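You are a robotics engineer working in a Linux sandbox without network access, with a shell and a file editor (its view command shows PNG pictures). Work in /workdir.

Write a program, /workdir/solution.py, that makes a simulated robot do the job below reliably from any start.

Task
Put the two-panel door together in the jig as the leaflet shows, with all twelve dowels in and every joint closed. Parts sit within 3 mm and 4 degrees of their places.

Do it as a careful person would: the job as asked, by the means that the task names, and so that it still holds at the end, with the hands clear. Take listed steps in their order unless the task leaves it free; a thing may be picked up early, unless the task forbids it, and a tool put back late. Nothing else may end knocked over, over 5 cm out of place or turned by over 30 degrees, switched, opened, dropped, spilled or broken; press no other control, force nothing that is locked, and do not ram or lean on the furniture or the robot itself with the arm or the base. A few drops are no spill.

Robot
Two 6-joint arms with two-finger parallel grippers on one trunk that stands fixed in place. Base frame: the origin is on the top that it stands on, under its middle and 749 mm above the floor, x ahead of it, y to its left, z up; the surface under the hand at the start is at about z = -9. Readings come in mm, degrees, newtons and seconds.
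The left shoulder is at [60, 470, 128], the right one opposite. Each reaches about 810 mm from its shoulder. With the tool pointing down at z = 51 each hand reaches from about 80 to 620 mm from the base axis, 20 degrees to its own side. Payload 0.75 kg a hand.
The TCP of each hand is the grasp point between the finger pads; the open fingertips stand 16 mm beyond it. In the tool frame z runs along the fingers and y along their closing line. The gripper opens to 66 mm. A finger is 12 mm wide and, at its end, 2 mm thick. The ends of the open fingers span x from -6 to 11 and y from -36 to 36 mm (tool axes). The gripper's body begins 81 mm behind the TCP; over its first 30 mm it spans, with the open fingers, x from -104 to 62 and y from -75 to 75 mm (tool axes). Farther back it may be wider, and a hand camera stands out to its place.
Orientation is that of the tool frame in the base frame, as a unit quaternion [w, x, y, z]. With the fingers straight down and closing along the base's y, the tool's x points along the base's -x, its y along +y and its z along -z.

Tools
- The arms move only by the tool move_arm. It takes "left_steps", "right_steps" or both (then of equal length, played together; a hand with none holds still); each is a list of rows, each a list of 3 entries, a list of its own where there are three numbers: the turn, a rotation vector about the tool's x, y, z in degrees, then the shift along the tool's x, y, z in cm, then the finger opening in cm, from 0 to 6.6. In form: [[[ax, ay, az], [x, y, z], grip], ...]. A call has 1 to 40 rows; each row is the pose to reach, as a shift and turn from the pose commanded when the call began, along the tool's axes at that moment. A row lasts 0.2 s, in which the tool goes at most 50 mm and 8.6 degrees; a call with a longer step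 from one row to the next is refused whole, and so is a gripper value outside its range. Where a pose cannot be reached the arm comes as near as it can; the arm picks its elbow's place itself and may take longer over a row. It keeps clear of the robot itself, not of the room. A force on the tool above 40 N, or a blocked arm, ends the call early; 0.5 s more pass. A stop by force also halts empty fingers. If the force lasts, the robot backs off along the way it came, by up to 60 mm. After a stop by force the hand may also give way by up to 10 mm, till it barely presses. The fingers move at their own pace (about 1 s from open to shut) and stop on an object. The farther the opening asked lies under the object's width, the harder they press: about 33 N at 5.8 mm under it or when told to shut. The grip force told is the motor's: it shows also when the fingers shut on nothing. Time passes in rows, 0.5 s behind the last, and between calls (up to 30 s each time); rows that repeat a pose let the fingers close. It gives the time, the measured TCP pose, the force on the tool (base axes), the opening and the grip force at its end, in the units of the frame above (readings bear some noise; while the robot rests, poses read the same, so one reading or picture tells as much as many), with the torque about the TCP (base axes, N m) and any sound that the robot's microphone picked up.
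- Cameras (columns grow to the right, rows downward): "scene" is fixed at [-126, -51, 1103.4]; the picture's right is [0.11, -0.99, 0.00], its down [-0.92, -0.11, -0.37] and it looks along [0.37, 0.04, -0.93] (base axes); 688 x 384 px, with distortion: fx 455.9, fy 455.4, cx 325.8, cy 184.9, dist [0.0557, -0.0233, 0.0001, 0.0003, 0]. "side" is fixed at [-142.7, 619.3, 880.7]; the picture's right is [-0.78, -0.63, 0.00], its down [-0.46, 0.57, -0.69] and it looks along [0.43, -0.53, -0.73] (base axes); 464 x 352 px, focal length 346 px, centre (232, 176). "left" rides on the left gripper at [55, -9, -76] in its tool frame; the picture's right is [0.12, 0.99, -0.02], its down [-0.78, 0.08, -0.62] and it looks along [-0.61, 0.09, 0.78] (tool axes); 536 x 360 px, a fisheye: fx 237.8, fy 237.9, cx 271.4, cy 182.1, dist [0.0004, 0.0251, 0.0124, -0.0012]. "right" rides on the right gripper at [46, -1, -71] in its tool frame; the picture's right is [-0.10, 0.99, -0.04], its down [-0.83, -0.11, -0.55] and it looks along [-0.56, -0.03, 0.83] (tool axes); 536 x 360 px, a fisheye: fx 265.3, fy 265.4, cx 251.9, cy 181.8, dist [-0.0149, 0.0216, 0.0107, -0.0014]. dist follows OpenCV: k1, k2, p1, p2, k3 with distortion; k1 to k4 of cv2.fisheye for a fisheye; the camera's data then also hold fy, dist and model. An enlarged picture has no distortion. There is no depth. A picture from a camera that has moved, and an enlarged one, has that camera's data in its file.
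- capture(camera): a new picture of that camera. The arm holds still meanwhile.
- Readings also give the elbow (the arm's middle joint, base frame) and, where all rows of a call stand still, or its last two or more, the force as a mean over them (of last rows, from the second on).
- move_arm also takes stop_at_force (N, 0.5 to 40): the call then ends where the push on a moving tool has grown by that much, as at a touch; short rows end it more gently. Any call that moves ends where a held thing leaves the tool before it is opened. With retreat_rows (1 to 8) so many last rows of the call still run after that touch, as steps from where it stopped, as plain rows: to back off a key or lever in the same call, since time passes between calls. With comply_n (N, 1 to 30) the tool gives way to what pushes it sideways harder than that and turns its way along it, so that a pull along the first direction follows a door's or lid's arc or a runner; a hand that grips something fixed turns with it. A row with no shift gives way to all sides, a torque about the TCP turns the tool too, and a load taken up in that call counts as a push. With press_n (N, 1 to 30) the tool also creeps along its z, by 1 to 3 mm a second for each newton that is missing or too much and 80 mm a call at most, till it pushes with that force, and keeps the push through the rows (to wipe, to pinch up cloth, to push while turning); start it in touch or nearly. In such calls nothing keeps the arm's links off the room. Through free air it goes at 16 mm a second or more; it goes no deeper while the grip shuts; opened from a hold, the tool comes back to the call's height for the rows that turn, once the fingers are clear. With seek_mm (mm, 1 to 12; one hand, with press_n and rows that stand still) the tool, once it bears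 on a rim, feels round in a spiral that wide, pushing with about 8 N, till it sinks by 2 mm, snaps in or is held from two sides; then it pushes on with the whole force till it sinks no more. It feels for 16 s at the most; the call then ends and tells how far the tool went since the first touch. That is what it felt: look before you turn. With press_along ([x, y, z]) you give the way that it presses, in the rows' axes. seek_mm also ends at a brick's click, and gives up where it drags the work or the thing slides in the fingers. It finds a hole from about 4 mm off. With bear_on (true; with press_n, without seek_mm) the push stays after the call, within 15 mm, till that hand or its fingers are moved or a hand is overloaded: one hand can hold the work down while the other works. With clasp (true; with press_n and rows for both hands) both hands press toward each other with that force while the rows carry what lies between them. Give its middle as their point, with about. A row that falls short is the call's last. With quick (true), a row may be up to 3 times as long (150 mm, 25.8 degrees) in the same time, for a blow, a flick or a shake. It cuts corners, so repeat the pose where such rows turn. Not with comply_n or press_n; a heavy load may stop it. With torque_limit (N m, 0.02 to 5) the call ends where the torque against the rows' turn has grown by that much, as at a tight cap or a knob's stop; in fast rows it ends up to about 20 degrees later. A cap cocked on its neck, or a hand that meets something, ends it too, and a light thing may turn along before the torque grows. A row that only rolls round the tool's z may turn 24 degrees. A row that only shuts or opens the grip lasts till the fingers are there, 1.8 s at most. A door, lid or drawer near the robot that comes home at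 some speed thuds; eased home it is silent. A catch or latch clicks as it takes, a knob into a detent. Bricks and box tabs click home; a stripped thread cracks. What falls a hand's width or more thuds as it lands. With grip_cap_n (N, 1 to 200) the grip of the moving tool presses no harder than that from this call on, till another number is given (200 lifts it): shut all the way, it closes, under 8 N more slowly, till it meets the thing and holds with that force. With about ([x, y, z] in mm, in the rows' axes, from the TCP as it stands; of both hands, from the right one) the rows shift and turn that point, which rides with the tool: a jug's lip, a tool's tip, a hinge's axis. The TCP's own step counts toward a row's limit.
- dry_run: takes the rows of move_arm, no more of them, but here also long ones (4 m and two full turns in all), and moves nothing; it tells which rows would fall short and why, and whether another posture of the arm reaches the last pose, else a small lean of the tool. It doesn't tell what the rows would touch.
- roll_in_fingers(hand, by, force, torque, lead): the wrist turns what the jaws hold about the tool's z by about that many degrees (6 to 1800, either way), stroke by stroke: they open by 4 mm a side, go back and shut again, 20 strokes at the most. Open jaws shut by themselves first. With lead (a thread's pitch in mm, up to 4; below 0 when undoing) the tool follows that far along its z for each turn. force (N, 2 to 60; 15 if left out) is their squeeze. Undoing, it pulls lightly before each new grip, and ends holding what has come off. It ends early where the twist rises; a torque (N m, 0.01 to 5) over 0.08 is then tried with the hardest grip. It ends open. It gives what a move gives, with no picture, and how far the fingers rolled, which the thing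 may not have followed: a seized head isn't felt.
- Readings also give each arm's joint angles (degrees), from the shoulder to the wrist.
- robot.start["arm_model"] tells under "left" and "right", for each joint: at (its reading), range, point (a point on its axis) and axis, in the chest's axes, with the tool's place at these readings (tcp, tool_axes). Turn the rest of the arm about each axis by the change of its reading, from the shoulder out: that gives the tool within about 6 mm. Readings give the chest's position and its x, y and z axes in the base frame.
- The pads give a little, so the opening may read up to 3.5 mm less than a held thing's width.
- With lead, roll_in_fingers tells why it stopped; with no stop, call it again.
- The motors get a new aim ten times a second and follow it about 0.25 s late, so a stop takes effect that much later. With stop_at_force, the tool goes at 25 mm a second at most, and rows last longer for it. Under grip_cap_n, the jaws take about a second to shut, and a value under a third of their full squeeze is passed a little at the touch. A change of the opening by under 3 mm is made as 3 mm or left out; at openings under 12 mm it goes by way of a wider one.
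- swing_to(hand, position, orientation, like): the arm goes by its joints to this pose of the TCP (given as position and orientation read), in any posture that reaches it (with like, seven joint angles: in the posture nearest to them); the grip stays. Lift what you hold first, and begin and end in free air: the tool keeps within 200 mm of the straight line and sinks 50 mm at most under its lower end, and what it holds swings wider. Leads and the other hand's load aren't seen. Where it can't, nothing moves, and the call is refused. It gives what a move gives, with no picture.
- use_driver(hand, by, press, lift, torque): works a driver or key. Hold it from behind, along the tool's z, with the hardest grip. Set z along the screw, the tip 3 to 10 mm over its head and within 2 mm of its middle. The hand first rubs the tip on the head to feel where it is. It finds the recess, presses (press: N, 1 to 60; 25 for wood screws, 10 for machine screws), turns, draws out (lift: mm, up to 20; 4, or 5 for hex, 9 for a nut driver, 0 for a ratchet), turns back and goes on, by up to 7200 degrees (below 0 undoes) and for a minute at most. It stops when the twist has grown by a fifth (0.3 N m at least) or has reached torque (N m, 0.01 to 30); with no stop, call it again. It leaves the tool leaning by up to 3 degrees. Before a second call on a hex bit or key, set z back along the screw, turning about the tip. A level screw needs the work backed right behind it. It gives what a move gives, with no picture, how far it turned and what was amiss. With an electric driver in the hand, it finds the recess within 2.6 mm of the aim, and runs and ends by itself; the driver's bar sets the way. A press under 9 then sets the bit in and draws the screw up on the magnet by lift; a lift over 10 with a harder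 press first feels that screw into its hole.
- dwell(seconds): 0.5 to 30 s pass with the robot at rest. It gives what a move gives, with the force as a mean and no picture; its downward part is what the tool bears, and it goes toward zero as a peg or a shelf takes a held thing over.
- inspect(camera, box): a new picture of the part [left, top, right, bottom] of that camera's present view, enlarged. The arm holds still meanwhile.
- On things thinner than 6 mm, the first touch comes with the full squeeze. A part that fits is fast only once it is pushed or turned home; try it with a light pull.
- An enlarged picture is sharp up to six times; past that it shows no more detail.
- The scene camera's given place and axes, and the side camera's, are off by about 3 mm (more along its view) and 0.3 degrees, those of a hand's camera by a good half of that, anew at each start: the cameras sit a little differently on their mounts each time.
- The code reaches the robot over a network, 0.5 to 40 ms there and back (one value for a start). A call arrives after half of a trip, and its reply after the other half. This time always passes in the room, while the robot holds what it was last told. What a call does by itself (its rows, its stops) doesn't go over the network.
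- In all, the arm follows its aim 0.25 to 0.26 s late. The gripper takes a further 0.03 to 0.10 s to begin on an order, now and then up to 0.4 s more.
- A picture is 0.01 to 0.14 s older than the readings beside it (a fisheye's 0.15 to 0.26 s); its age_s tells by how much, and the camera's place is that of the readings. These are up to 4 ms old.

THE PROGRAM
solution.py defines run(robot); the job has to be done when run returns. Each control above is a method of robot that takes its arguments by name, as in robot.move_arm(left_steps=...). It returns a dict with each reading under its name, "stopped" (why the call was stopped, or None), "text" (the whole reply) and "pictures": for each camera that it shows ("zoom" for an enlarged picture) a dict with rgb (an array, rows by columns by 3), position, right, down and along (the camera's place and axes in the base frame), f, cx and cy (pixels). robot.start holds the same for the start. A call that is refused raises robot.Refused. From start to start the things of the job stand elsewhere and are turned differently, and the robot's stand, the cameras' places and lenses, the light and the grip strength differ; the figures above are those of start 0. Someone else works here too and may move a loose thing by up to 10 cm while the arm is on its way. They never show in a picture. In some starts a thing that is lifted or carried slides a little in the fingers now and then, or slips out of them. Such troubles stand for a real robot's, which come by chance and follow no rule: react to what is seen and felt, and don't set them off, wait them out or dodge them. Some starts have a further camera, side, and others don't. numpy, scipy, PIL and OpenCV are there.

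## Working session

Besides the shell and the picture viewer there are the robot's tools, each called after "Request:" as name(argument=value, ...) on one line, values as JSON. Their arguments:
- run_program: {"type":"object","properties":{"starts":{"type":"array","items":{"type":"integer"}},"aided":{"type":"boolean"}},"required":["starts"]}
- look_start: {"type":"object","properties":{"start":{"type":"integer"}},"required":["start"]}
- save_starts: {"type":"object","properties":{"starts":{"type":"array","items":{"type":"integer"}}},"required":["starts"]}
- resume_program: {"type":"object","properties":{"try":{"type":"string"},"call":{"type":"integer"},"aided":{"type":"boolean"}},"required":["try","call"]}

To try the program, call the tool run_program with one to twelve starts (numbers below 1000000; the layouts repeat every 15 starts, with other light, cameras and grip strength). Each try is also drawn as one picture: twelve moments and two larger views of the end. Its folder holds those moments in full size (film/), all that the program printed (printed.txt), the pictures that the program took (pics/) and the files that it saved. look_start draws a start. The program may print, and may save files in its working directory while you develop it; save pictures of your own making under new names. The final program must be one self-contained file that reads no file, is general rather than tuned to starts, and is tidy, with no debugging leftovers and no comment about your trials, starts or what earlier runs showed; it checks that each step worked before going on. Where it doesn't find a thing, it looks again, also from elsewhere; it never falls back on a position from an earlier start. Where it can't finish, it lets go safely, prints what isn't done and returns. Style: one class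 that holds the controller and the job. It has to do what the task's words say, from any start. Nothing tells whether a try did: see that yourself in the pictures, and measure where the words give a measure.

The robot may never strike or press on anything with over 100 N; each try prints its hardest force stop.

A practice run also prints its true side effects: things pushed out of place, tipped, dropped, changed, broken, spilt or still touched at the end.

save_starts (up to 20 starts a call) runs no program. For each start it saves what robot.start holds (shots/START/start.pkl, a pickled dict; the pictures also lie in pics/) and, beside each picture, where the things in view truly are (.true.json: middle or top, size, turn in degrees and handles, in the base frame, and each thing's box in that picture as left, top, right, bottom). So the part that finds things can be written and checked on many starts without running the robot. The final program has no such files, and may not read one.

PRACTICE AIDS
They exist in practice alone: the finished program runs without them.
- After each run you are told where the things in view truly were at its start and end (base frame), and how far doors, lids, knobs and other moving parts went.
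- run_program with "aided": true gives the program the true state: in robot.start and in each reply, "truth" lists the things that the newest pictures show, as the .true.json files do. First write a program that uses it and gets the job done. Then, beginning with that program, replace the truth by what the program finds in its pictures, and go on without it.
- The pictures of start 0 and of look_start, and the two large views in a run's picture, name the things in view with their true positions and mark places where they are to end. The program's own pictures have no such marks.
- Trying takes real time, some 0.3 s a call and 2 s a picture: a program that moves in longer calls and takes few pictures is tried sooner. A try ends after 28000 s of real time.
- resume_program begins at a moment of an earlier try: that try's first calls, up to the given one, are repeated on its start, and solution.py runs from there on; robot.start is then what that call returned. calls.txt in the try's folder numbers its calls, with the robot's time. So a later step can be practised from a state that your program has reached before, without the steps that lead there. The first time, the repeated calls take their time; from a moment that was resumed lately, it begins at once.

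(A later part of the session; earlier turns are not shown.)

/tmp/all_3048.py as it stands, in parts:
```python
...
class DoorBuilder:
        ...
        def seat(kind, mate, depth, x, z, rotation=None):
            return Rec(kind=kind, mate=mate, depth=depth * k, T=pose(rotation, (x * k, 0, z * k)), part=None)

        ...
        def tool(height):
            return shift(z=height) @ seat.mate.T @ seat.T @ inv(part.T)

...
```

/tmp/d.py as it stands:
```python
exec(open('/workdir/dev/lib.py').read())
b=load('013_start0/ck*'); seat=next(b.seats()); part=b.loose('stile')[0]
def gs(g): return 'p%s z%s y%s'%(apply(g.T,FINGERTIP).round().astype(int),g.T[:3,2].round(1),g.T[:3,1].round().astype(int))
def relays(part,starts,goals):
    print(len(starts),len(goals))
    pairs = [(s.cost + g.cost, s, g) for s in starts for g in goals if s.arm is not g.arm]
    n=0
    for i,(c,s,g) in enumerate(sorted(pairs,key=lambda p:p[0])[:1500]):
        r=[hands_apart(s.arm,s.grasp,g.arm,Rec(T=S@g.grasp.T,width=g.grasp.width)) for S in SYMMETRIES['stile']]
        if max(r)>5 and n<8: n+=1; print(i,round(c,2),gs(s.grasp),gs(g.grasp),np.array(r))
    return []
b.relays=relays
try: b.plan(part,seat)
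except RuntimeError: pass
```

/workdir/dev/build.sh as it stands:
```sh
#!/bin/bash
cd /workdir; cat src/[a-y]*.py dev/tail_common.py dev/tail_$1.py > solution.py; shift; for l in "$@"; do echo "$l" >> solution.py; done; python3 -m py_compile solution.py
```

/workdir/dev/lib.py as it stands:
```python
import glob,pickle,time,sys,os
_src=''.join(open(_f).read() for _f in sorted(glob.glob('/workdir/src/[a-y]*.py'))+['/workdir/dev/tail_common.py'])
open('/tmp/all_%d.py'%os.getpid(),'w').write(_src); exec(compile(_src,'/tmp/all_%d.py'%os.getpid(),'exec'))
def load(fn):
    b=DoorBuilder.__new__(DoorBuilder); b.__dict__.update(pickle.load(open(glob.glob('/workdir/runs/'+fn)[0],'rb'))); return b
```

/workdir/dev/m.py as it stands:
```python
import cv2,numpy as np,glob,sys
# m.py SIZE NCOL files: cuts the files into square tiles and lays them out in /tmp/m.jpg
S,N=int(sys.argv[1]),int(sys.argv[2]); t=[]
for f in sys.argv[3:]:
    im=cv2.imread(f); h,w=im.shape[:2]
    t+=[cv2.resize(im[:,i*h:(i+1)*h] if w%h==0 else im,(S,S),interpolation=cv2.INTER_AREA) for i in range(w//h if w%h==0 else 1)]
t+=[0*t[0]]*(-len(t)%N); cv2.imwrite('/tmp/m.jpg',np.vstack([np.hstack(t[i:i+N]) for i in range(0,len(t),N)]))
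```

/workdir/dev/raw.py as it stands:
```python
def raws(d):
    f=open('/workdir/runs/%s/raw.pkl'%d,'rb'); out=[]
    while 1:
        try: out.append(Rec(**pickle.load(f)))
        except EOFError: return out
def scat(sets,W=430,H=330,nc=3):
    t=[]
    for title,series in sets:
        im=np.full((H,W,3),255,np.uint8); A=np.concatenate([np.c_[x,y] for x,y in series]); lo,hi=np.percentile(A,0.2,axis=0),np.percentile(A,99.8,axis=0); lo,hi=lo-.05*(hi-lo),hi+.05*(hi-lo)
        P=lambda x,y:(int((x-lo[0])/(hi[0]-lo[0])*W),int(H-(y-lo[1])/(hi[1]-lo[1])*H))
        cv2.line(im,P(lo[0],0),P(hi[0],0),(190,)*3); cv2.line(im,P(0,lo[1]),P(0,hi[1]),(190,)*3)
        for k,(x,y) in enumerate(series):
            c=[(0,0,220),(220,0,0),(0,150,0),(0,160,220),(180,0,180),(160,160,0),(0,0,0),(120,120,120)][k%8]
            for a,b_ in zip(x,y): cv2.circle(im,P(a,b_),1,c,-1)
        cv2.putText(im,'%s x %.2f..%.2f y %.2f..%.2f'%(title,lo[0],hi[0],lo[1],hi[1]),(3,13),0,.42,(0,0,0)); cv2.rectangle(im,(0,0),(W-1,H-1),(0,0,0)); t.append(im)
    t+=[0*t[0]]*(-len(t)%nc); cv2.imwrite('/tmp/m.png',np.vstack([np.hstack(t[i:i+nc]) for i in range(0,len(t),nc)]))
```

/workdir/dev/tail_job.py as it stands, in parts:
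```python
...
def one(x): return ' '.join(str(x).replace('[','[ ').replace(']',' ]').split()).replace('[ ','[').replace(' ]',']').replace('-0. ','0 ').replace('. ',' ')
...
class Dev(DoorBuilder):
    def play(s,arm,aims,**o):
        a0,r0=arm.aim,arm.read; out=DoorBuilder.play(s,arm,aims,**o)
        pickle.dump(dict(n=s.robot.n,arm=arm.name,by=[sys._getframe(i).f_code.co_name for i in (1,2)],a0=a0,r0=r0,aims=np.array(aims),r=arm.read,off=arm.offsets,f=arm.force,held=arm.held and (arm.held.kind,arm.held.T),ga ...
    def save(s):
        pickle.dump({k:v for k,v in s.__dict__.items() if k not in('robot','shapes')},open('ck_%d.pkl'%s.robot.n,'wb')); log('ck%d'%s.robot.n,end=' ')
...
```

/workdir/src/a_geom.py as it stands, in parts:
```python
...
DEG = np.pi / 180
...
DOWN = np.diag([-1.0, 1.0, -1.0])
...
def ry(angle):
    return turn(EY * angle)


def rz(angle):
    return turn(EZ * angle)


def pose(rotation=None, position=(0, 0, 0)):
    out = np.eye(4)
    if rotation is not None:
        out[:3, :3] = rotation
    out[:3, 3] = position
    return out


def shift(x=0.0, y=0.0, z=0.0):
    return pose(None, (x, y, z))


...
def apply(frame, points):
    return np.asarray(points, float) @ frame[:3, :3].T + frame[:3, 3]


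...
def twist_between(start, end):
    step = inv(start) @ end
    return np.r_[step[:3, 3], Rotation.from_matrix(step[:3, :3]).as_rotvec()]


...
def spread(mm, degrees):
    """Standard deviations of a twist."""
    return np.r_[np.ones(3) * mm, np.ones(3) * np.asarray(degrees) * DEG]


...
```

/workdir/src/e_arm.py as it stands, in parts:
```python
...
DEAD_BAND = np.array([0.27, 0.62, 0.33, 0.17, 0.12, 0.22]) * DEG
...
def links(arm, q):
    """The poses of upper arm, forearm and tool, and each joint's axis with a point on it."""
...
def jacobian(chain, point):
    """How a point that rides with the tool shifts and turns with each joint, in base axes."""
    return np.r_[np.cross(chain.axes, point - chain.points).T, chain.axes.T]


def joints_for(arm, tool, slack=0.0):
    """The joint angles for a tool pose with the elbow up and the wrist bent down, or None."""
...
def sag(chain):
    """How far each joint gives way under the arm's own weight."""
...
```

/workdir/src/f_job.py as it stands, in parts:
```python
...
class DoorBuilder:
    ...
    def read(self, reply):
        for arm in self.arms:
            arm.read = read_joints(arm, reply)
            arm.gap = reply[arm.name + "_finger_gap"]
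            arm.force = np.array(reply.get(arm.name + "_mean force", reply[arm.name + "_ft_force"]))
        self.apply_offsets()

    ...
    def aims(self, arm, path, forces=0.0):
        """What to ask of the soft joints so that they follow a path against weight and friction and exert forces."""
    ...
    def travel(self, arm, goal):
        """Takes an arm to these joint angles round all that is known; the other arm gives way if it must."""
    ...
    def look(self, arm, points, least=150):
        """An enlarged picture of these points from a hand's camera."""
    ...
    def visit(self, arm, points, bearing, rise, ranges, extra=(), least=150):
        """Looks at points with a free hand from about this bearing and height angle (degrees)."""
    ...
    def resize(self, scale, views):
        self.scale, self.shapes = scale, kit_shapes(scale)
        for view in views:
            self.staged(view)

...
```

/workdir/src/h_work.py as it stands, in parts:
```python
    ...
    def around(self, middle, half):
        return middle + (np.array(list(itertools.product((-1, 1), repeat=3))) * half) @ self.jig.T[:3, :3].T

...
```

View /tmp/m.png

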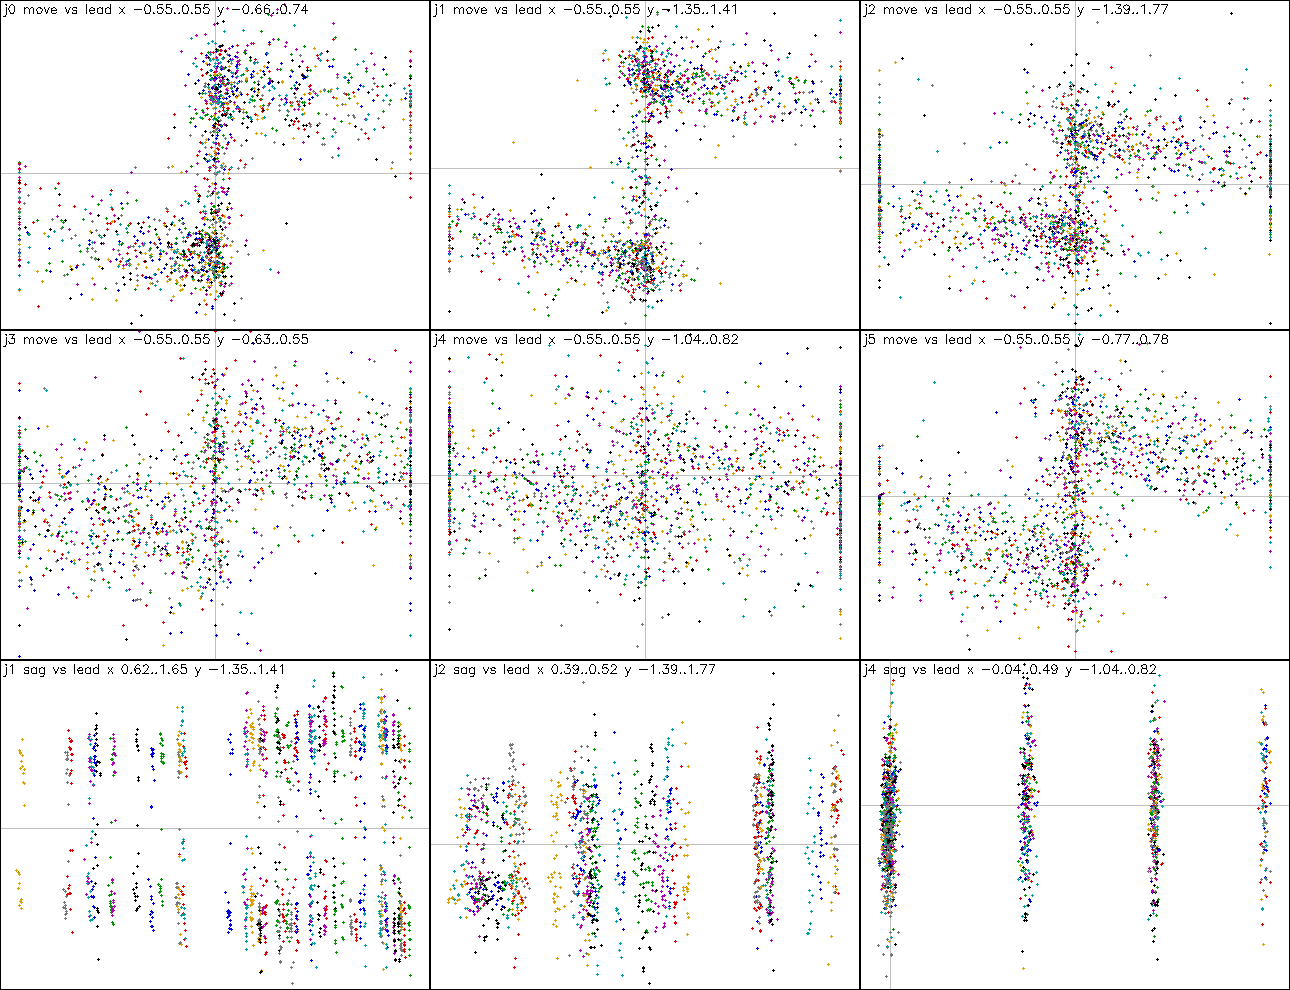

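```bash
cd /workdir && cat > /tmp/t.py <<'E'
exec(open('/workdir/dev/lib.py').read()); exec(open('/workdir/dev/raw.py').read())
R=[];grp=0
for s in range(7,15):
    b=load('036_start%d/ck*'%s)
    for r in raws('036_start%d'%s):
        arm=getattr(b,r.arm)
        if r.by[0]!='AFTER': grp+=1
        r.g=sag(links(arm,r.r+arm.offsets)); r.lead=(r.aims[-1]+r.g-r.r)/DEG; r.mv=(r.r-r.r0)/DEG; r.st=(r.aims[-1]-r.a0)/DEG; r.grp=grp; r.A=arm; R.append(r)
A=[r for r in R if r.by[0]=='AFTER']
rep=[r for r in A if len(r.aims)==3]; print('repeat move sd',np.std([r.mv for r in rep],axis=0), np.mean([np.abs(r.mv).max()<1e-6 for r in rep]))
T=[r for r in R if r.by[0]=='follow']; print('travel |lead|',np.mean([np.abs(r.lead) for r in T],axis=0),np.std([r.lead*np.sign(r.aims[-1]-r.aims[-4]) for r in T if len(r.aims)>3],axis=0))
S=[r for r in A if len(r.aims)==1]
X=np.array([np.r_[r.st,np.tanh(r.mv/.05),1] for r in S]); Y=np.array([r.lead for r in S])
c=np.linalg.lstsq(X,Y,rcond=None)[0]; print(c.T); res=Y-X@c; print(res.std(axis=0)); print(np.corrcoef(res.T))
for r in A[30:55]: print(len(r.aims),r.st,r.mv,r.lead)
E
python3 /tmp/t.py
```

```text
repeat move sd [0.04 0.07 0.07 0.08 0.12 0.06] 0.09895833333333333
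travel |lead| [0.46 0.61 0.45 0.28 0.2  0.36] [0.57 0.27 0.33 0.38 0.24 0.43]
[[ 0.25 -0.01 -0.   -0.03 -0.05 -0.01  0.17  0.02  0.01 -0.01  0.02 -0.01  0.01]
 [-0.03  0.36  0.01 -0.02 -0.   -0.06  0.05  0.3   0.01  0.01 -0.01  0.01 -0.01]
 [ 0.03 -0.07  0.36  0.02 -0.12 -0.02 -0.02  0.06  0.11 -0.01  0.04  0.01 -0.02]
 [-0.01  0.    0.    0.24  0.03 -0.03  0.03 -0.01 -0.    0.   -0.01  0.03 -0.01]
 [-0.02  0.06 -0.04  0.02  0.29  0.01  0.01 -0.06  0.05 -0.01 -0.07 -0.01 -0.07]
 [-0.02  0.   -0.   -0.05 -0.03  0.36 -0.03  0.01  0.01  0.01  0.01  0.05  0.  ]]
[0.22 0.48 0.42 0.15 0.26 0.2 ]
[[ 1.    0.03 -0.08 -0.36  0.14  0.28]
 [ 0.03  1.   -0.59  0.01  0.42  0.01]
 [-0.08 -0.59  1.    0.   -0.7   0.  ]
 [-0.36  0.01  0.    1.   -0.07 -0.45]
 [ 0.14  0.42 -0.7  -0.07  1.    0.04]
 [ 0.28  0.01  0.   -0.45  0.04  1.  ]]
1 [-0.24 -0.02  0.6   0.81 -0.31 -0.24] [-0.   -0.02  0.56  0.53 -0.16 -0.14] [ 0.18 -0.68  0.43  0.31 -0.07 -0.41]
1 [ 0.51  1.47 -0.41  0.02  0.4   0.81] [ 0.14  0.06  0.17  0.08 -0.23  0.1 ] [ 0.55  0.73 -0.14  0.25  0.56  0.3 ]
3 [0. 0. 0. 0. 0. 0.] [ 0.03 -0.02  0.1   0.03 -0.11  0.01] [ 0.53  0.75 -0.25  0.22  0.68  0.29]
1 [-0.21 -1.03 -0.91  0.2  -0.62 -0.3 ] [-0.01 -0.   -0.23  0.24 -0.22 -0.01] [ 0.33 -0.27 -0.92  0.17  0.28  0.  ]
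1 [-0.62 -0.6   0.42 -0.59  0.34  0.33] [-0.12 -0.02 -0.09 -0.28  0.54  0.02] [-0.16 -0.86 -0.42 -0.13  0.09  0.31]
1 [-0.14  1.72 -0.05 -0.06 -0.54 -0.81] [-0.05 -0.03  0.02 -0.29 -0.68 -0.03] [-0.25  0.9  -0.48  0.1   0.23 -0.46]
1 [ 0.85 -0.37 -0.13  0.77  0.37  0.14] [ 0.06  0.03 -0.05  0.78  0.35 -0.02] [ 0.54  0.5  -0.57  0.08  0.24 -0.3 ]
1 [-0.49  0.21 -0.08 -0.79 -0.06  0.7 ] [ 0.04 -0.05  0.04 -0.57  0.14  0.14] [ 0.02  0.75 -0.69 -0.14  0.04  0.26]
1 [ 0.43 -1.03  0.17 -0.14  0.23  0.13] [-0.01 -0.02  0.03 -0.02  0.02  0.06] [ 0.46 -0.26 -0.55 -0.26  0.24  0.34]
1 [-0.13  1.38 -0.19  0.72  0.06 -0.32] [ 0.03  0.02  0.02  0.27 -0.18 -0.02] [ 0.3   1.09 -0.76  0.19  0.49  0.04]
3 [0. 0. 0. 0. 0. 0.] [-0.    0.01 -0.01 -0.   -0.01 -0.  ] [ 0.3   1.08 -0.75  0.19  0.5   0.04]
1 [-0.03 -1.65 -0.02  0.5   0.02 -0.8 ] [-0.02  0.   -0.16  0.53  0.46 -0.24] [ 0.3  -0.57 -0.6   0.16  0.05 -0.52]
1 [-0.58  1.33  0.07 -0.68  0.22  0.64] [-0.1   0.01  0.02 -0.46 -0.4   0.01] [-0.18  0.75 -0.55 -0.06  0.68  0.11]
1 [ 0.21 -1.57 -0.04 -0.57  0.04  0.52] [-0.12  0.01 -0.22 -0.33  0.71  0.09] [ 0.15 -0.83 -0.37 -0.3   0.    0.55]
1 [-0.15 -0.04 -0.22  0.1  -1.11 -0.99] [-0.01 -0.34 -0.06 -0.18 -1.17 -0.11] [ 0.01 -0.53 -0.52 -0.02  0.08 -0.33]
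1 [0.78 1.41 1.19 0.44 1.23 0.71] [0.59 0.   0.12 0.27 1.25 0.31] [0.2  0.87 0.54 0.14 0.04 0.07]
1 [-0.88  0.57 -0.37 -0.49 -0.55 -0.49] [-0.46  0.6   0.02 -0.2   0.01 -0.02] [-0.21  0.85  0.15 -0.15 -0.52 -0.4 ]
1 [ 0.83 -1.93  0.36  0.76 -0.18  0.04] [ 0.51 -0.49  0.36  0.49 -0.68  0.  ] [ 0.12 -0.58  0.15  0.12 -0.02 -0.36]
3 [0. 0. 0. 0. 0. 0.] [ 0.01 -0.2   0.26  0.33 -0.22 -0.15] [ 0.11 -0.39 -0.1  -0.21  0.2  -0.21]
1 [-0.92  1.89 -0.96 -0.6   0.16 -0.1 ] [-0.66  0.97 -1.08 -0.58  0.58  0.03] [-0.15  0.55  0.02 -0.22 -0.22 -0.34]
1 [-0.    0.15  0.54 -0.09 -0.29 -0.17] [-0.06  0.01  0.27  0.01 -1.02 -0.09] [-0.31  0.7   0.43  0.09  0.29 -0.48]
1 [ 1.09  0.05 -0.03 -0.52  0.33  0.16] [ 0.42 -0.02  0.11 -0.37  0.41 -0.  ] [ 0.37  0.77  0.28 -0.05  0.21 -0.31]
1 [-1.08 -1.59 -0.76  0.89  0.28 -0.07] [-0.56  0.02 -1.01  0.57  1.01 -0.21] [-0.15 -0.84  0.53  0.26 -0.52 -0.17]
1 [ 0.25  0.04  0.33 -0.6  -0.55 -0.13] [-0.04 -0.01 -0.01 -0.38 -0.62  0.1 ] [ 0.13 -0.79  0.87  0.04 -0.44 -0.4 ]
1 [ 0.01  1.08  0.35 -0.31  0.4   0.79] [ 0.01  0.02  0.31 -0.12 -0.18 -0.01] [ 0.13  0.27  0.91 -0.15  0.14  0.4 ]
```

```bash
cd /workdir && cat >> /tmp/t.py <<'E'
print('---')
for r in R:
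    t=twist_between(links(r.A.nominal,r.a0).tool,links(r.A.nominal,r.aims[-1]).tool); r.mm=np.linalg.norm(t[:3]); r.dg=np.linalg.norm(t[3:])/DEG; r.prev=r.lead-r.st+r.mv
    ch=links(r.A.nominal,r.aims[-1]); r.P=ch.tool[:3,3]
    h=np.sign(r.mv) if len(r.aims)<4 else np.sign((r.aims[-1]-r.aims[-4]))
    r.e=jacobian(ch,r.P)@(r.lead*DEG-h*DEAD_BAND)/spread(1,1)
G=[r for r in S if (np.abs(r.mv[:3])>.12).all()]
print(len(G),np.std([r.e for r in G],axis=0))
a=lambda L,f:np.array([f(r) for r in L])
scat([('step mm vs lead4',[(a(S,lambda r:r.mm),a(S,lambda r:r.lead[4]))]),('step mm vs dlead4',[(a(S,lambda r:r.mm),a(S,lambda r:r.lead[4]-r.prev[4]))]),('prev vs lead4',[(a(L,lambda r:r.prev[4]),a(L,lambda r:r.lead[4])) for L in (S,rep)])]+[('frac%d'%k,[(a(G,lambda r:r.P[k]%2),a(G,lambda r:r.e[k]))]) for k in range(3)])
E
python3 /tmp/t.py | sed -n '/---/,$p'
```

```text
---
155 [1.08 1.13 2.23 0.3  0.22 0.28]
```

View /tmp/m.png

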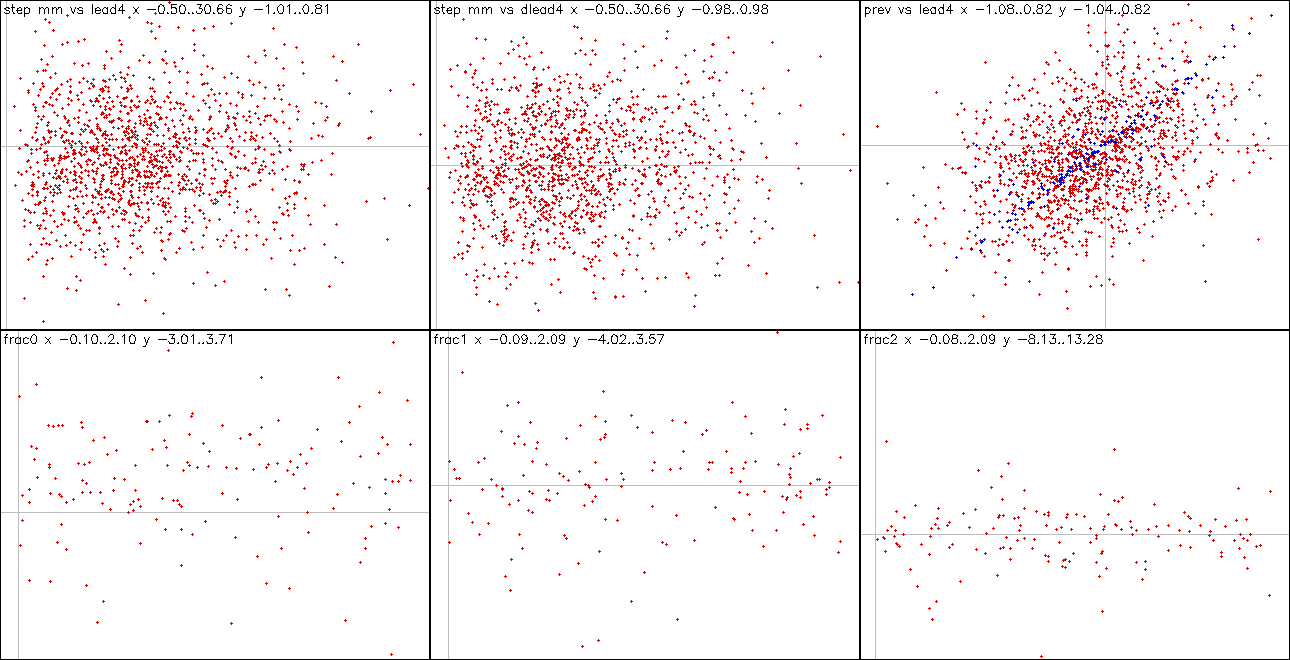

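```bash
cd /workdir && cat > /tmp/x.py <<'E'
def AFTER(b):
    rng=np.random.default_rng(0); arm=b.right
    p=apply(b.jig.T,(0,0,130)); d=p-arm.shoulder
    q=joints_for(arm,pose(rz(np.arctan2(d[1],d[0]))@ry(-15*DEG)@DOWN,p)); b.travel(arm,q)
    for size in (0.002,0.03,0.1,0.3,1,3):
        for rows in (1,6):
            for k in range(20):
                b.play(arm,list(np.linspace(arm.aim,arm.aim+np.eye(6)[4]*size/200*(1 if k<10 else -1),rows+1)[1:]))
E
dev/build.sh job "RESUME=('036_start7',46)" UNTIL=0 "$(cat /tmp/x.py)"
```

```text
(no output)
```

Request:
resume_program(try="036_start7", call=46, aided=true)

```text
start 7: the program ran to its end; ended at 443 s after 243 calls; force stops 0; side effects: none; picture: runs/037_start7/film.png
truly, at the start (base frame, mm): door stile middle [423.0, -42.0, 7.0], turned -78.0 degrees; door stile middle [233.0, 10.0, 8.0], turned -89.0 degrees; single-grooved rail middle [324.0, 247.0, 13.0], turned -87.0 degrees; twin-grooved rail middle [325.0, 312.0, 13.0], turned -93.0 degrees; single-grooved rail middle [331.0, 396.0, 13.0], turned -103.0 degrees; door panel middle [352.0, -393.0, 93.0], turned -94.0 degrees; door panel middle [412.0, -396.0, 93.0], turned -94.0 degrees; fluted dowel middle [221.0, -313.0, 20.0], turned -94.0 degrees; fluted dowel middle [219.0, -342.0, 20.0], turned -94.0 degrees; fluted dowel middle [216.0, -398.0, 20.0], turned -94.0 degrees; fluted dowel middle [214.0, -426.0, 20.0], turned -94.0 degrees; fluted dowel middle [212.0, -454.0, 20.0], turned -94.0 degrees; fluted dowel middle [253.0, -316.0, 20.0], turned -94.0 degrees; fluted dowel middle [244.0, -456.0, 20.0], turned -94.0 degrees; door leaflet middle [683.0, 291.0, 123.0], turned -95.0 degrees
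truly, at the end (base frame, mm): door stile middle [423.0, -42.0, 7.0], turned -78.0 degrees; door stile middle [233.0, 10.0, 8.0], turned -89.0 degrees; single-grooved rail middle [324.0, 247.0, 13.0], turned -87.0 degrees; twin-grooved rail middle [325.0, 312.0, 13.0], turned -93.0 degrees; single-grooved rail middle [331.0, 396.0, 13.0], turned -103.0 degrees; door panel middle [352.0, -393.0, 93.0], turned -94.0 degrees; door panel middle [412.0, -396.0, 93.0], turned -94.0 degrees; fluted dowel middle [221.0, -313.0, 20.0], turned -94.0 degrees; fluted dowel middle [219.0, -342.0, 20.0], turned -94.0 degrees; fluted dowel middle [218.0, -370.0, 20.0], turned -94.0 degrees; fluted dowel middle [216.0, -398.0, 20.0], turned -94.0 degrees; fluted dowel middle [214.0, -426.0, 20.0], turned -94.0 degrees; fluted dowel middle [212.0, -454.0, 20.0], turned -94.0 degrees; fluted dowel middle [253.0, -316.0, 20.0], turned -94.0 degrees; fluted dowel middle [251.0, -344.0, 20.0], turned -94.0 degrees; fluted dowel middle [249.0, -372.0, 20.0], turned -94.0 degrees
done 0 real 169 cpu 2
```

```bash
cd /workdir && cat > /tmp/t2.py <<'E'
exec(open('/workdir/dev/lib.py').read()); exec(open('/workdir/dev/raw.py').read())
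A=[r for r in raws('037_start7') if r.by[0]=='AFTER']
M=np.array([(r.r-r.r0)/DEG for r in A]).reshape(6,2,20,6)
for size,m in zip((0.002,0.03,0.1,0.3,1,3),M): print(size,m[0].std(axis=0),m[1].std(axis=0))
print(M[2,0,:,4]); print(M[3,0,:,4]); print(M[4,0,:,4]);print(M[4,1,:,4])
E
python3 /tmp/t2.py
```

```text
0.002 [0. 0. 0. 0. 0. 0.] [0. 0. 0. 0. 0. 0.]
0.03 [0.   0.02 0.03 0.   0.01 0.  ] [0.02 0.02 0.01 0.01 0.04 0.01]
0.1 [0.01 0.01 0.07 0.03 0.13 0.07] [0.01 0.   0.01 0.02 0.04 0.01]
0.3 [0.01 0.02 0.05 0.04 0.13 0.01] [0.01 0.01 0.02 0.04 0.37 0.01]
1 [0.02 0.02 0.03 0.13 0.45 0.05] [0.02 0.02 0.07 0.12 0.43 0.02]
3 [0.02 0.02 0.03 0.1  0.93 0.03] [0.02 0.02 0.05 0.13 0.89 0.03]
[ 0.    0.    0.01  0.    0.12  0.    0.   -0.01  0.3   0.01  0.02  0.    0.    0.    0.3   0.01 -0.13 -0.38  0.   -0.  ]
[ 0.    0.   -0.09 -0.07  0.    0.55  0.04  0.   -0.02 -0.04  0.    0.    0.    0.   -0.12 -0.01  0.   -0.    0.   -0.01]
[ 0.    1.04 -0.09  0.08  0.56  0.    0.52  0.09  0.3   0.57  0.26 -0.87 -0.   -0.11 -0.74  0.03 -0.29 -0.3  -0.4  -0.43]
[ 0.    0.    0.58  0.71 -0.05  0.39  0.36 -0.06  0.36  0.22  0.27 -0.91  0.54 -0.78  0.01 -0.66 -0.38  0.07 -0.18 -0.17]
```

```bash
cd /workdir && cat > /tmp/t2.py <<'E'
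exec(open('/workdir/dev/lib.py').read()); exec(open('/workdir/dev/raw.py').read())
A=[r for r in raws('037_start7') if r.by[0]=='AFTER']
b=load('036_start7/ck*'); arm=b.right
for r in A[80:100]+A[120:180]:
    g=sag(links(arm,r.r+arm.offsets)); print('%.2f'%((r.aims[-1]-A[0].a0)[4]/DEG), one(((r.aims[-1]+g-r.r)/DEG*100).round()),'*' if np.abs(r.r-r.r0).max()>.03*DEG else '',end=' | ')
E
python3 /tmp/t2.py
```

```text
Traceback (most recent call last):
  File "/tmp/t2.py", line 5, in <module>
    g=sag(links(arm,r.r+arm.offsets)); print('%.2f'%((r.aims[-1]-A[0].a0)[4]/DEG), one(((r.aims[-1]+g-r.r)/DEG*100).round()),'*' if np.abs(r.r-r.r0).max()>.03*DEG else '',end=' | ')
                                                                                   ^^^
NameError: name 'one' is not defined. Did you mean: 'None'?
```

```bash
cd /workdir && grep '^def one' dev/tail_job.py >> dev/raw.py; python3 /tmp/t2.py
```

```text
0.03 [14 52 -25 7 11 -37.]  | 0.06 [14 52 -25 7 14 -37.]  | 0.09 [10 52 -26 7 17 -39.] * | 0.11 [10 52 -26 7 19 -39.]  | 0.14 [9 52 -25 10 11 -35.] * | 0.17 [9 52 -25 10 13 -35.]  | 0.20 [9 52 -25 10 16 -35.]  | 0.23 [10 50 -23 9 20 -39.] * | 0.26 [9 47 -25 -2 -7 -9.] * | 0.29 [10 48 -26 -2 -5 -9.]  | 0.26 [11 45 -14 -6 -10 -9.] * | 0.23 [11 45 -14 -6 -12 -9.]  | 0.20 [10 45 -15 -6 -16 -9.]  | 0.17 [10 45 -15 -6 -19 -9.]  | 0.14 [9 45 16 -6 -51 -9.] * | 0.11 [9 47 14 -6 -55 -9.]  | 0.09 [12 46 18 -13 -45 3.] * | 0.06 [11 47 17 -9 -10 5.] * | 0.03 [11 47 17 -9 -13 5.]  | 0.00 [11 47 16 -9 -15 5.]  | 0.09 [10 46 11 -1 -12 1.]  | 0.17 [10 46 11 -1 -3 1.]  | 0.26 [10 47 10 1 15 1.] * | 0.34 [11 46 -2 -1 30 1.] * | 0.43 [11 46 -2 -1 39 1.]  | 0.52 [9 46 -2 -14 -8 -2.] * | 0.60 [11 43 0 -19 -3 -2.] * | 0.69 [11 43 0 -19 6 -2.]  | 0.77 [11 45 -9 -19 17 -2.] * |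 0.86 [10 49 -15 -19 29 -3.] * | 0.77 [10 49 -15 -19 20 -3.]  | 0.69 [10 49 -15 -19 12 -3.]  | 0.60 [10 49 -15 -19 3 -3.]  | 0.52 [10 49 -15 -19 -6 -3.]  | 0.43 [9 49 -16 -12 -2 2.] * | 0.34 [9 48 -15 -13 -10 2.]  | 0.26 [9 49 -14 -13 -19 2.]  | 0.17 [10 49 -14 -12 -27 2.]  | 0.09 [10 49 -14 -12 -36 2.]  | 0.00 [10 40 4 -10 -43 2.] * | 0.09 [10 39 6 -11 -21 2.] * | 0.17 [13 41 6 -11 -7 3.] * | 0.26 [12 41 2 -10 23 3.] * | 0.34 [11 40 -3 -9 31 3.] * | 0.43 [9 40 -3 -3 39 1.] * | 0.52 [9 40 -3 -3 48 1.]  | 0.60 [9 40 -3 -3 57 1.]  | 0.69 [10 43 -4 11 -39 3.] * | 0.77 [11 43 -4 10 -26 4.] * | 0.86 [10 42 -3 9 -16 4.]  | 0.77 [10 41 -2 9 -24 3.]  | 0.69 [10 41 -2 9 -33 3.]  | 0.60 [10 42 0 11 -53 3.] * | 0.52 [10 43 4 11 -73 4.] * | 0.43 [10 41 -1 6 2 -0.] * | 0.34 [10 41 -1 6 -7 -0.]  | 0.26 [11 38 0 5 -42 0.] * | 0.17 [10 38 4 6 -62 -0.] * | 0.09 [10 39 0 -3 22 1.] * | 0.00 [9 39 -2 -6 21 3.] * | 0.29 [9 39 -2 -6 50 3.]  | 0.57 [11 43 0 8 -26 4.] * | 0.86 [10 44 -2 14 12 -2.] * | 1.15 [8 43 -1 20 32 -9.] * | 1.43 [7 40 -2 -1 4 -8.] * | 1.72 [7 40 -2 -1 32 -8.]  | 2.01 [11 42 0 -8 9 -8.] * | 2.29 [11 41 0 -10 28 -8.] * | 2.58 [14 43 0 17 26 -11.] * | 2.86 [10 38 1 7 -3 -11.] * | 2.58 [9 40 2 5 -58 -7.] * | 2.29 [8 39 1 0 2 -10.] * | 2.01 [8 38 3 0 -27 -11.]  | 1.72 [9 38 2 -4 -44 -10.] * | 1.43 [9 38 -1 21 1 -10.] * | 1.15 [9 36 3 21 -30 -11.] * | 0.86 [12 35 7 -12 -29 -9.] * | 0.57 [9 36 1 -10 -28 12.] * | 0.29 [7 36 7 -8 -16 11.] * | 0.00 [8 38 0 -1 -1 13.] * | 
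```

```bash
cd /workdir && cat > /tmp/x.py <<'E'
def AFTER(b):
    rng=np.random.default_rng(0); arm=b.right
    p=apply(b.jig.T,(0,0,150)); d=p-arm.shoulder
    q=joints_for(arm,pose(rz(np.arctan2(d[1],d[0]))@ry(-40*DEG)@DOWN,p)); b.travel(arm,q)
    for mode in ('plain','swing','stop','quick','long','roll'):
        out=[]; j=5 if mode=='roll' else 4
        for k in range(24):
            a=arm.aim+np.eye(6)[j]*0.15*DEG*(1 if k<12 else -1)
            if mode=='swing':
                tool=links(arm.nominal,a).tool; arm.aim=a
                b.read(b.robot.swing_to(hand=arm.name,position=tool[:3,3].tolist(),like=np.insert(a*arm.signs/DEG,2,0).tolist(),orientation=np.roll(Rotation.from_matrix(tool[:3,:3]).as_quat(),1).tolist()))
            else: b.play(arm,[a]*(10 if mode=='long' else 1),**dict(stop=dict(stop_at_force=40),quick=dict(quick=True)).get(mode,{}))
            out.append((a+sag(links(arm,arm.q))-arm.read)/DEG*100)
        out=np.array(out).round(); print(mode,one(np.diff(out,axis=0).std(axis=0)),one(out[:,j]))
    print(b.robot.last['text'][:900])
E
dev/build.sh job "RESUME=('036_start7',46)" UNTIL=0 "$(cat /tmp/x.py)"
```

```text
(no output)
```

Request:
resume_program(try="036_start7", call=46, aided=true)

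```text
start 7: the program ran to its end; ended at 296 s after 147 calls; force stops 0; side effects: none; picture: runs/038_start7/film.png
truly, at the start (base frame, mm): door stile middle [423.0, -42.0, 7.0], turned -78.0 degrees; door stile middle [233.0, 10.0, 8.0], turned -89.0 degrees; single-grooved rail middle [324.0, 247.0, 13.0], turned -87.0 degrees; twin-grooved rail middle [325.0, 312.0, 13.0], turned -93.0 degrees; single-grooved rail middle [331.0, 396.0, 13.0], turned -103.0 degrees; door panel middle [352.0, -393.0, 93.0], turned -94.0 degrees; door panel middle [412.0, -396.0, 93.0], turned -94.0 degrees; fluted dowel middle [221.0, -313.0, 20.0], turned -94.0 degrees; fluted dowel middle [219.0, -342.0, 20.0], turned -94.0 degrees; fluted dowel middle [216.0, -398.0, 20.0], turned -94.0 degrees; fluted dowel middle [214.0, -426.0, 20.0], turned -94.0 degrees; fluted dowel middle [212.0, -454.0, 20.0], turned -94.0 degrees; fluted dowel middle [253.0, -316.0, 20.0], turned -94.0 degrees; fluted dowel middle [244.0, -456.0, 20.0], turned -94.0 degrees; door leaflet middle [683.0, 291.0, 123.0], turned -95.0 degrees
truly, at the end (base frame, mm): door stile middle [423.0, -42.0, 7.0], turned -78.0 degrees; door stile middle [233.0, 10.0, 8.0], turned -89.0 degrees; single-grooved rail middle [324.0, 247.0, 13.0], turned -87.0 degrees; twin-grooved rail middle [325.0, 312.0, 13.0], turned -93.0 degrees; single-grooved rail middle [331.0, 396.0, 13.0], turned -103.0 degrees; door panel middle [352.0, -393.0, 93.0], turned -94.0 degrees; door panel middle [412.0, -396.0, 93.0], turned -94.0 degrees; fluted dowel middle [221.0, -313.0, 20.0], turned -94.0 degrees; fluted dowel middle [219.0, -342.0, 20.0], turned -94.0 degrees; fluted dowel middle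 [218.0, -370.0, 20.0], turned -94.0 degrees; fluted dowel middle [216.0, -398.0, 20.0], turned -94.0 degrees; fluted dowel middle [214.0, -426.0, 20.0], turned -94.0 degrees; fluted dowel middle [212.0, -454.0, 20.0], turned -94.0 degrees; fluted dowel middle [253.0, -316.0, 20.0], turned -94.0 degrees; fluted dowel middle [251.0, -344.0, 20.0], turned -94.0 degrees; fluted dowel middle [249.0, -372.0, 20.0], turned -94.0 degrees
plain [1.01 2.62 2.72 11.88 20.5 12.39] [28 43 31 46 67 53 68 82 44 41 60 25 -13 12 -1 -16 -24 -39 -54 -37 -9 15 0 -14.]
swing [1.25 1.74 2.36 21.32 21.29 14.85] [0 15 30 45 26 34 51 5 16 31 46 14 0 15 -1 -15 -4 -19 -33 -16 -32 24 27 12.]
stop [3.22 1.68 2.07 32.22 18.25 29.34] [27 53 28 38 53 36 46 61 24 39 54 69 54 29 14 -1 6 -9 -24 13 7 3 -1 -16.]
quick [1.15 1.17 1.91 27.25 23.51 19.36] [-1 14 28 1 16 31 46 61 -11 4 25 39 25 10 17 2 -4 -18 -33 -48 5 1 -14 -29.]
long [0.88 1.02 2 23.59 27.11 10.92] [-15 0 15 4 19 34 5 42 38 53 -12 3 -23 -38 -51 9 -6 -21 -35 -47 6 -12 -27 -41.]
roll [1.05 0.83 3.29 26.78 17.35 27.52] [46 12 27 22 16 10 25 39 54 69 82 29 18 3 -12 -27 -4 -12 -27 71 56 40 25 10.]
t: 282.1
left_position: [278.9, 211.1, 114.5]
left_orientation: [-0.372, 0.908, -0.107, 0.162]
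left_ft_force: [-1.3, 4.8, 0.1]
left_torque: [-0.12, -0.02, 0.04]
left_finger_gap: 66.0
left_gripper_force: 0.0
left_joint angles: [69.5, 18.2, 0.0, 100.8, -35.2, 94.8, -116.0]
left_elbow: [112.9, 329.0, 393.9]
right_position: [309.7, -46.9, 141.2]
right_orientation: [0.277, -0.446, 0.834, 0.172]
right_ft_force: [0.2, 0.1, 0.7]
right_torque: [-0.08, 0.06, 0.0]
right_finger_gap: 66.0
right_gripper_force: 0.1
right_joint angles: [59.3, 6.6, 0.0, 107.2, 0.7, 28.1, 2.5]
right_elbow: [107.9, -390.0, 418.8]
right joints allow a turn about the tool's z of: [170.0, -170.0]
chest position: [-0.0, -0.0, 128.0]
chest axes: [[1.0, 0.0, 0.0], [0.0, 1.0, 0.0], [0.0, 0.0, 1.0]]
done 0 real 88 cpu 1
```

```bash
cd /workdir
cat > /tmp/x.py <<'E'
def AFTER(b):
    arm=b.right; seat=b.steps[17]; p=apply(b.door.T,seat.T[:3,3])
    b.visit(arm,b.around(p,[20,5,20]),180,-5,(110,130))
    pic=b.robot.capture(camera='right')['pictures']['right']; b.save()
    raise SystemExit
E
sed -i 's/    raise SystemExit/    b.park=lambda arm:0/' /tmp/x.py
dev/build.sh job "RESUME=('036_start7',46)" UNTIL=0 "$(cat /tmp/x.py)"; ls shots | head -3; python3 -c "
import json,glob
d=json.load(open(sorted(glob.glob('/workdir/shots/*/pics/*scene.true.json'))[0])); print(type(d), set(k for x in (d if isinstance(d,list) else d['things']) for k in x))"
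```

```text
0
1
10
<class 'dict'> {'foot_top_z', 'size', 'name', 'box', 'centre', 'yaw', 'tilt'}
```

Request:
resume_program(try="036_start7", call=46, aided=true)

```text
start 7: the program ran to its end; ended at 131 s after 3 calls; force stops 0; side effects: none; picture: runs/039_start7/film.png
truly, at the start (base frame, mm): door stile middle [423.0, -42.0, 7.0], turned -78.0 degrees; door stile middle [233.0, 10.0, 8.0], turned -89.0 degrees; single-grooved rail middle [324.0, 247.0, 13.0], turned -87.0 degrees; twin-grooved rail middle [325.0, 312.0, 13.0], turned -93.0 degrees; single-grooved rail middle [331.0, 396.0, 13.0], turned -103.0 degrees; door panel middle [352.0, -393.0, 93.0], turned -94.0 degrees; door panel middle [412.0, -396.0, 93.0], turned -94.0 degrees; fluted dowel middle [221.0, -313.0, 20.0], turned -94.0 degrees; fluted dowel middle [219.0, -342.0, 20.0], turned -94.0 degrees; fluted dowel middle [216.0, -398.0, 20.0], turned -94.0 degrees; fluted dowel middle [214.0, -426.0, 20.0], turned -94.0 degrees; fluted dowel middle [212.0, -454.0, 20.0], turned -94.0 degrees; fluted dowel middle [253.0, -316.0, 20.0], turned -94.0 degrees; fluted dowel middle [244.0, -456.0, 20.0], turned -94.0 degrees; door leaflet middle [683.0, 291.0, 123.0], turned -95.0 degrees
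truly, at the end (base frame, mm): door stile middle [423.0, -42.0, 7.0], turned -78.0 degrees; door stile middle [233.0, 10.0, 8.0], turned -89.0 degrees; single-grooved rail middle [324.0, 247.0, 13.0], turned -87.0 degrees; twin-grooved rail middle [325.0, 312.0, 13.0], turned -93.0 degrees; single-grooved rail middle [331.0, 396.0, 13.0], turned -103.0 degrees; door panel middle [352.0, -393.0, 93.0], turned -94.0 degrees; door panel middle [412.0, -396.0, 93.0], turned -94.0 degrees; door leaflet middle [683.0, 291.0, 123.0], turned -95.0 degrees
done 0 real 3 cpu 1
```

```bash
cd /workdir && python3 -c "
import cv2
a=cv2.imread('runs/039_start7/film.png'); print(a.shape); cv2.imwrite('/tmp/m.png',cv2.resize(a[-400:,640:],None,fx=2,fy=2,interpolation=cv2.INTER_CUBIC))"
```

```text
(1000, 1280, 3)
```

View /tmp/m.png

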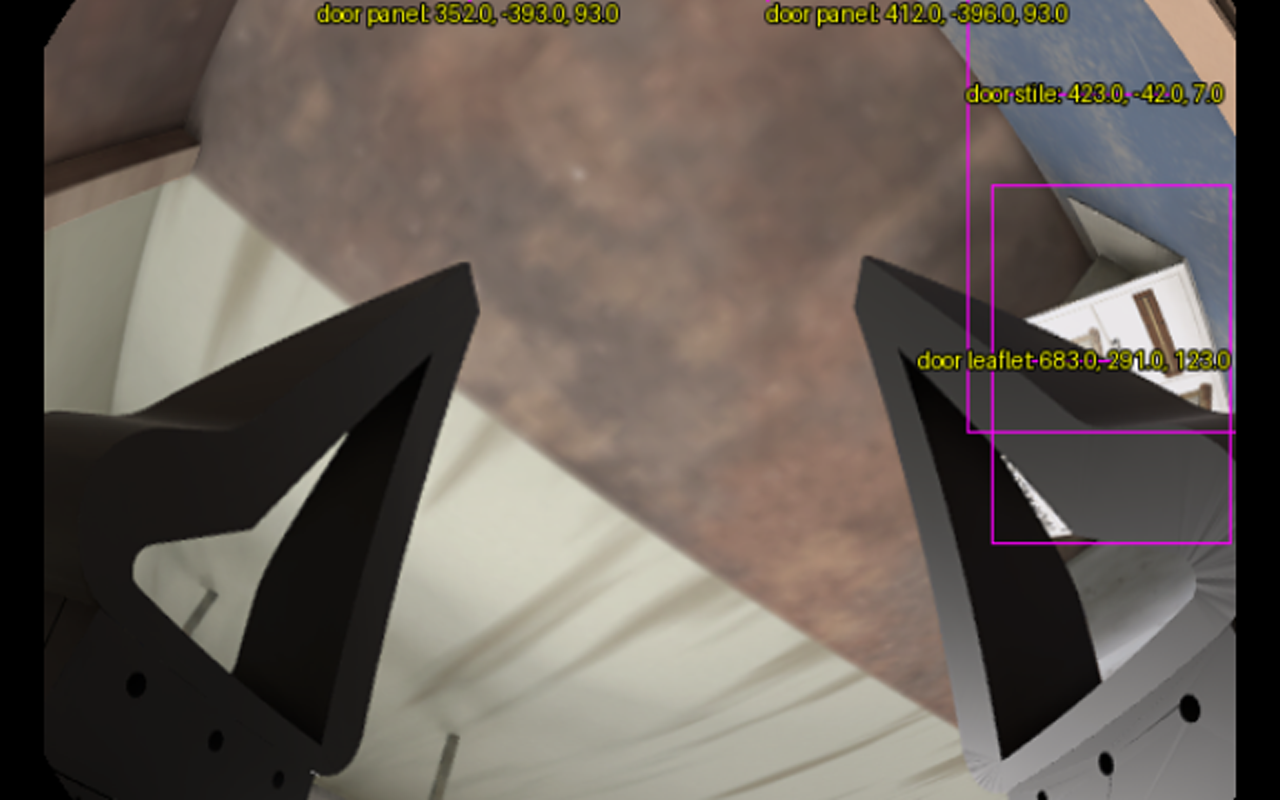

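```bash
cd /workdir && cat > /tmp/x.py <<'E'
def AFTER(b):
    arm=b.left; T=b.leaflet[1]@shift(-85,0,-150)
    for n,(y,z) in enumerate([(100,120),(-100,120)]):
        pts=apply(T,[(0,y+a,z+c) for a in (-110,110) for c in (-110,110)])
        v=b.visit(arm,pts,180,25,(200,230,260)); cv2.imwrite('leaf%d.png'%n,v[0].image[...,::-1])
        for i,zz in enumerate((165,100,35)):
            for j,yy in enumerate((130,0,-130)[n:n+2]):
                v=b.look(arm,apply(T,[(0,yy+a,zz+c) for a in (-50,50) for c in (-50,50)]),90); cv2.imwrite('leaf%d_%d%d.png'%(n,i,j),v.image[...,::-1]*2)
E
dev/build.sh job "RESUME=('036_start7',46)" UNTIL=0 "$(cat /tmp/x.py)"
```

```text
(no output)
```

Request:
resume_program(try="036_start7", call=46, aided=true)

```text
start 7: the program ran to its end; ended at 152 s after 18 calls; force stops 0; side effects: none; picture: runs/040_start7/film.png
truly, at the start (base frame, mm): door stile middle [423.0, -42.0, 7.0], turned -78.0 degrees; door stile middle [233.0, 10.0, 8.0], turned -89.0 degrees; single-grooved rail middle [324.0, 247.0, 13.0], turned -87.0 degrees; twin-grooved rail middle [325.0, 312.0, 13.0], turned -93.0 degrees; single-grooved rail middle [331.0, 396.0, 13.0], turned -103.0 degrees; door panel middle [352.0, -393.0, 93.0], turned -94.0 degrees; door panel middle [412.0, -396.0, 93.0], turned -94.0 degrees; fluted dowel middle [221.0, -313.0, 20.0], turned -94.0 degrees; fluted dowel middle [219.0, -342.0, 20.0], turned -94.0 degrees; fluted dowel middle [216.0, -398.0, 20.0], turned -94.0 degrees; fluted dowel middle [214.0, -426.0, 20.0], turned -94.0 degrees; fluted dowel middle [212.0, -454.0, 20.0], turned -94.0 degrees; fluted dowel middle [253.0, -316.0, 20.0], turned -94.0 degrees; fluted dowel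 middle [244.0, -456.0, 20.0], turned -94.0 degrees; door leaflet middle [683.0, 291.0, 123.0], turned -95.0 degrees
truly, at the end (base frame, mm): door stile middle [423.0, -42.0, 7.0], turned -78.0 degrees; door stile middle [233.0, 10.0, 8.0], turned -89.0 degrees; single-grooved rail middle [324.0, 247.0, 13.0], turned -87.0 degrees; twin-grooved rail middle [325.0, 312.0, 13.0], turned -93.0 degrees; single-grooved rail middle [331.0, 396.0, 13.0], turned -103.0 degrees; door panel middle [352.0, -393.0, 93.0], turned -94.0 degrees; door panel middle [412.0, -396.0, 93.0], turned -94.0 degrees; fluted dowel middle [221.0, -313.0, 20.0], turned -94.0 degrees; fluted dowel middle [219.0, -342.0, 20.0], turned -94.0 degrees; fluted dowel middle [218.0, -370.0, 20.0], turned -94.0 degrees; fluted dowel middle [216.0, -398.0, 20.0], turned -94.0 degrees; fluted dowel middle [214.0, -426.0, 20.0], turned -94.0 degrees; fluted dowel middle [212.0, -454.0, 20.0], turned -94.0 degrees; fluted dowel middle [253.0, -316.0, 20.0], turned -94.0 degrees; fluted dowel middle [251.0, -344.0, 20.0], turned -94.0 degrees; fluted dowel middle [249.0, -372.0, 20.0], turned -94.0 degrees
[ WARN:0@3.626] global loadsave.cpp:1063 imwrite_ Unsupported depth image for selected encoder is fallbacked to CV_8U.
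done 0 real 18 cpu 1
```

```bash
cd /workdir && python3 dev/m.py 400 4 runs/040_start7/leaf?_*.png
```

```text
(no output)
```

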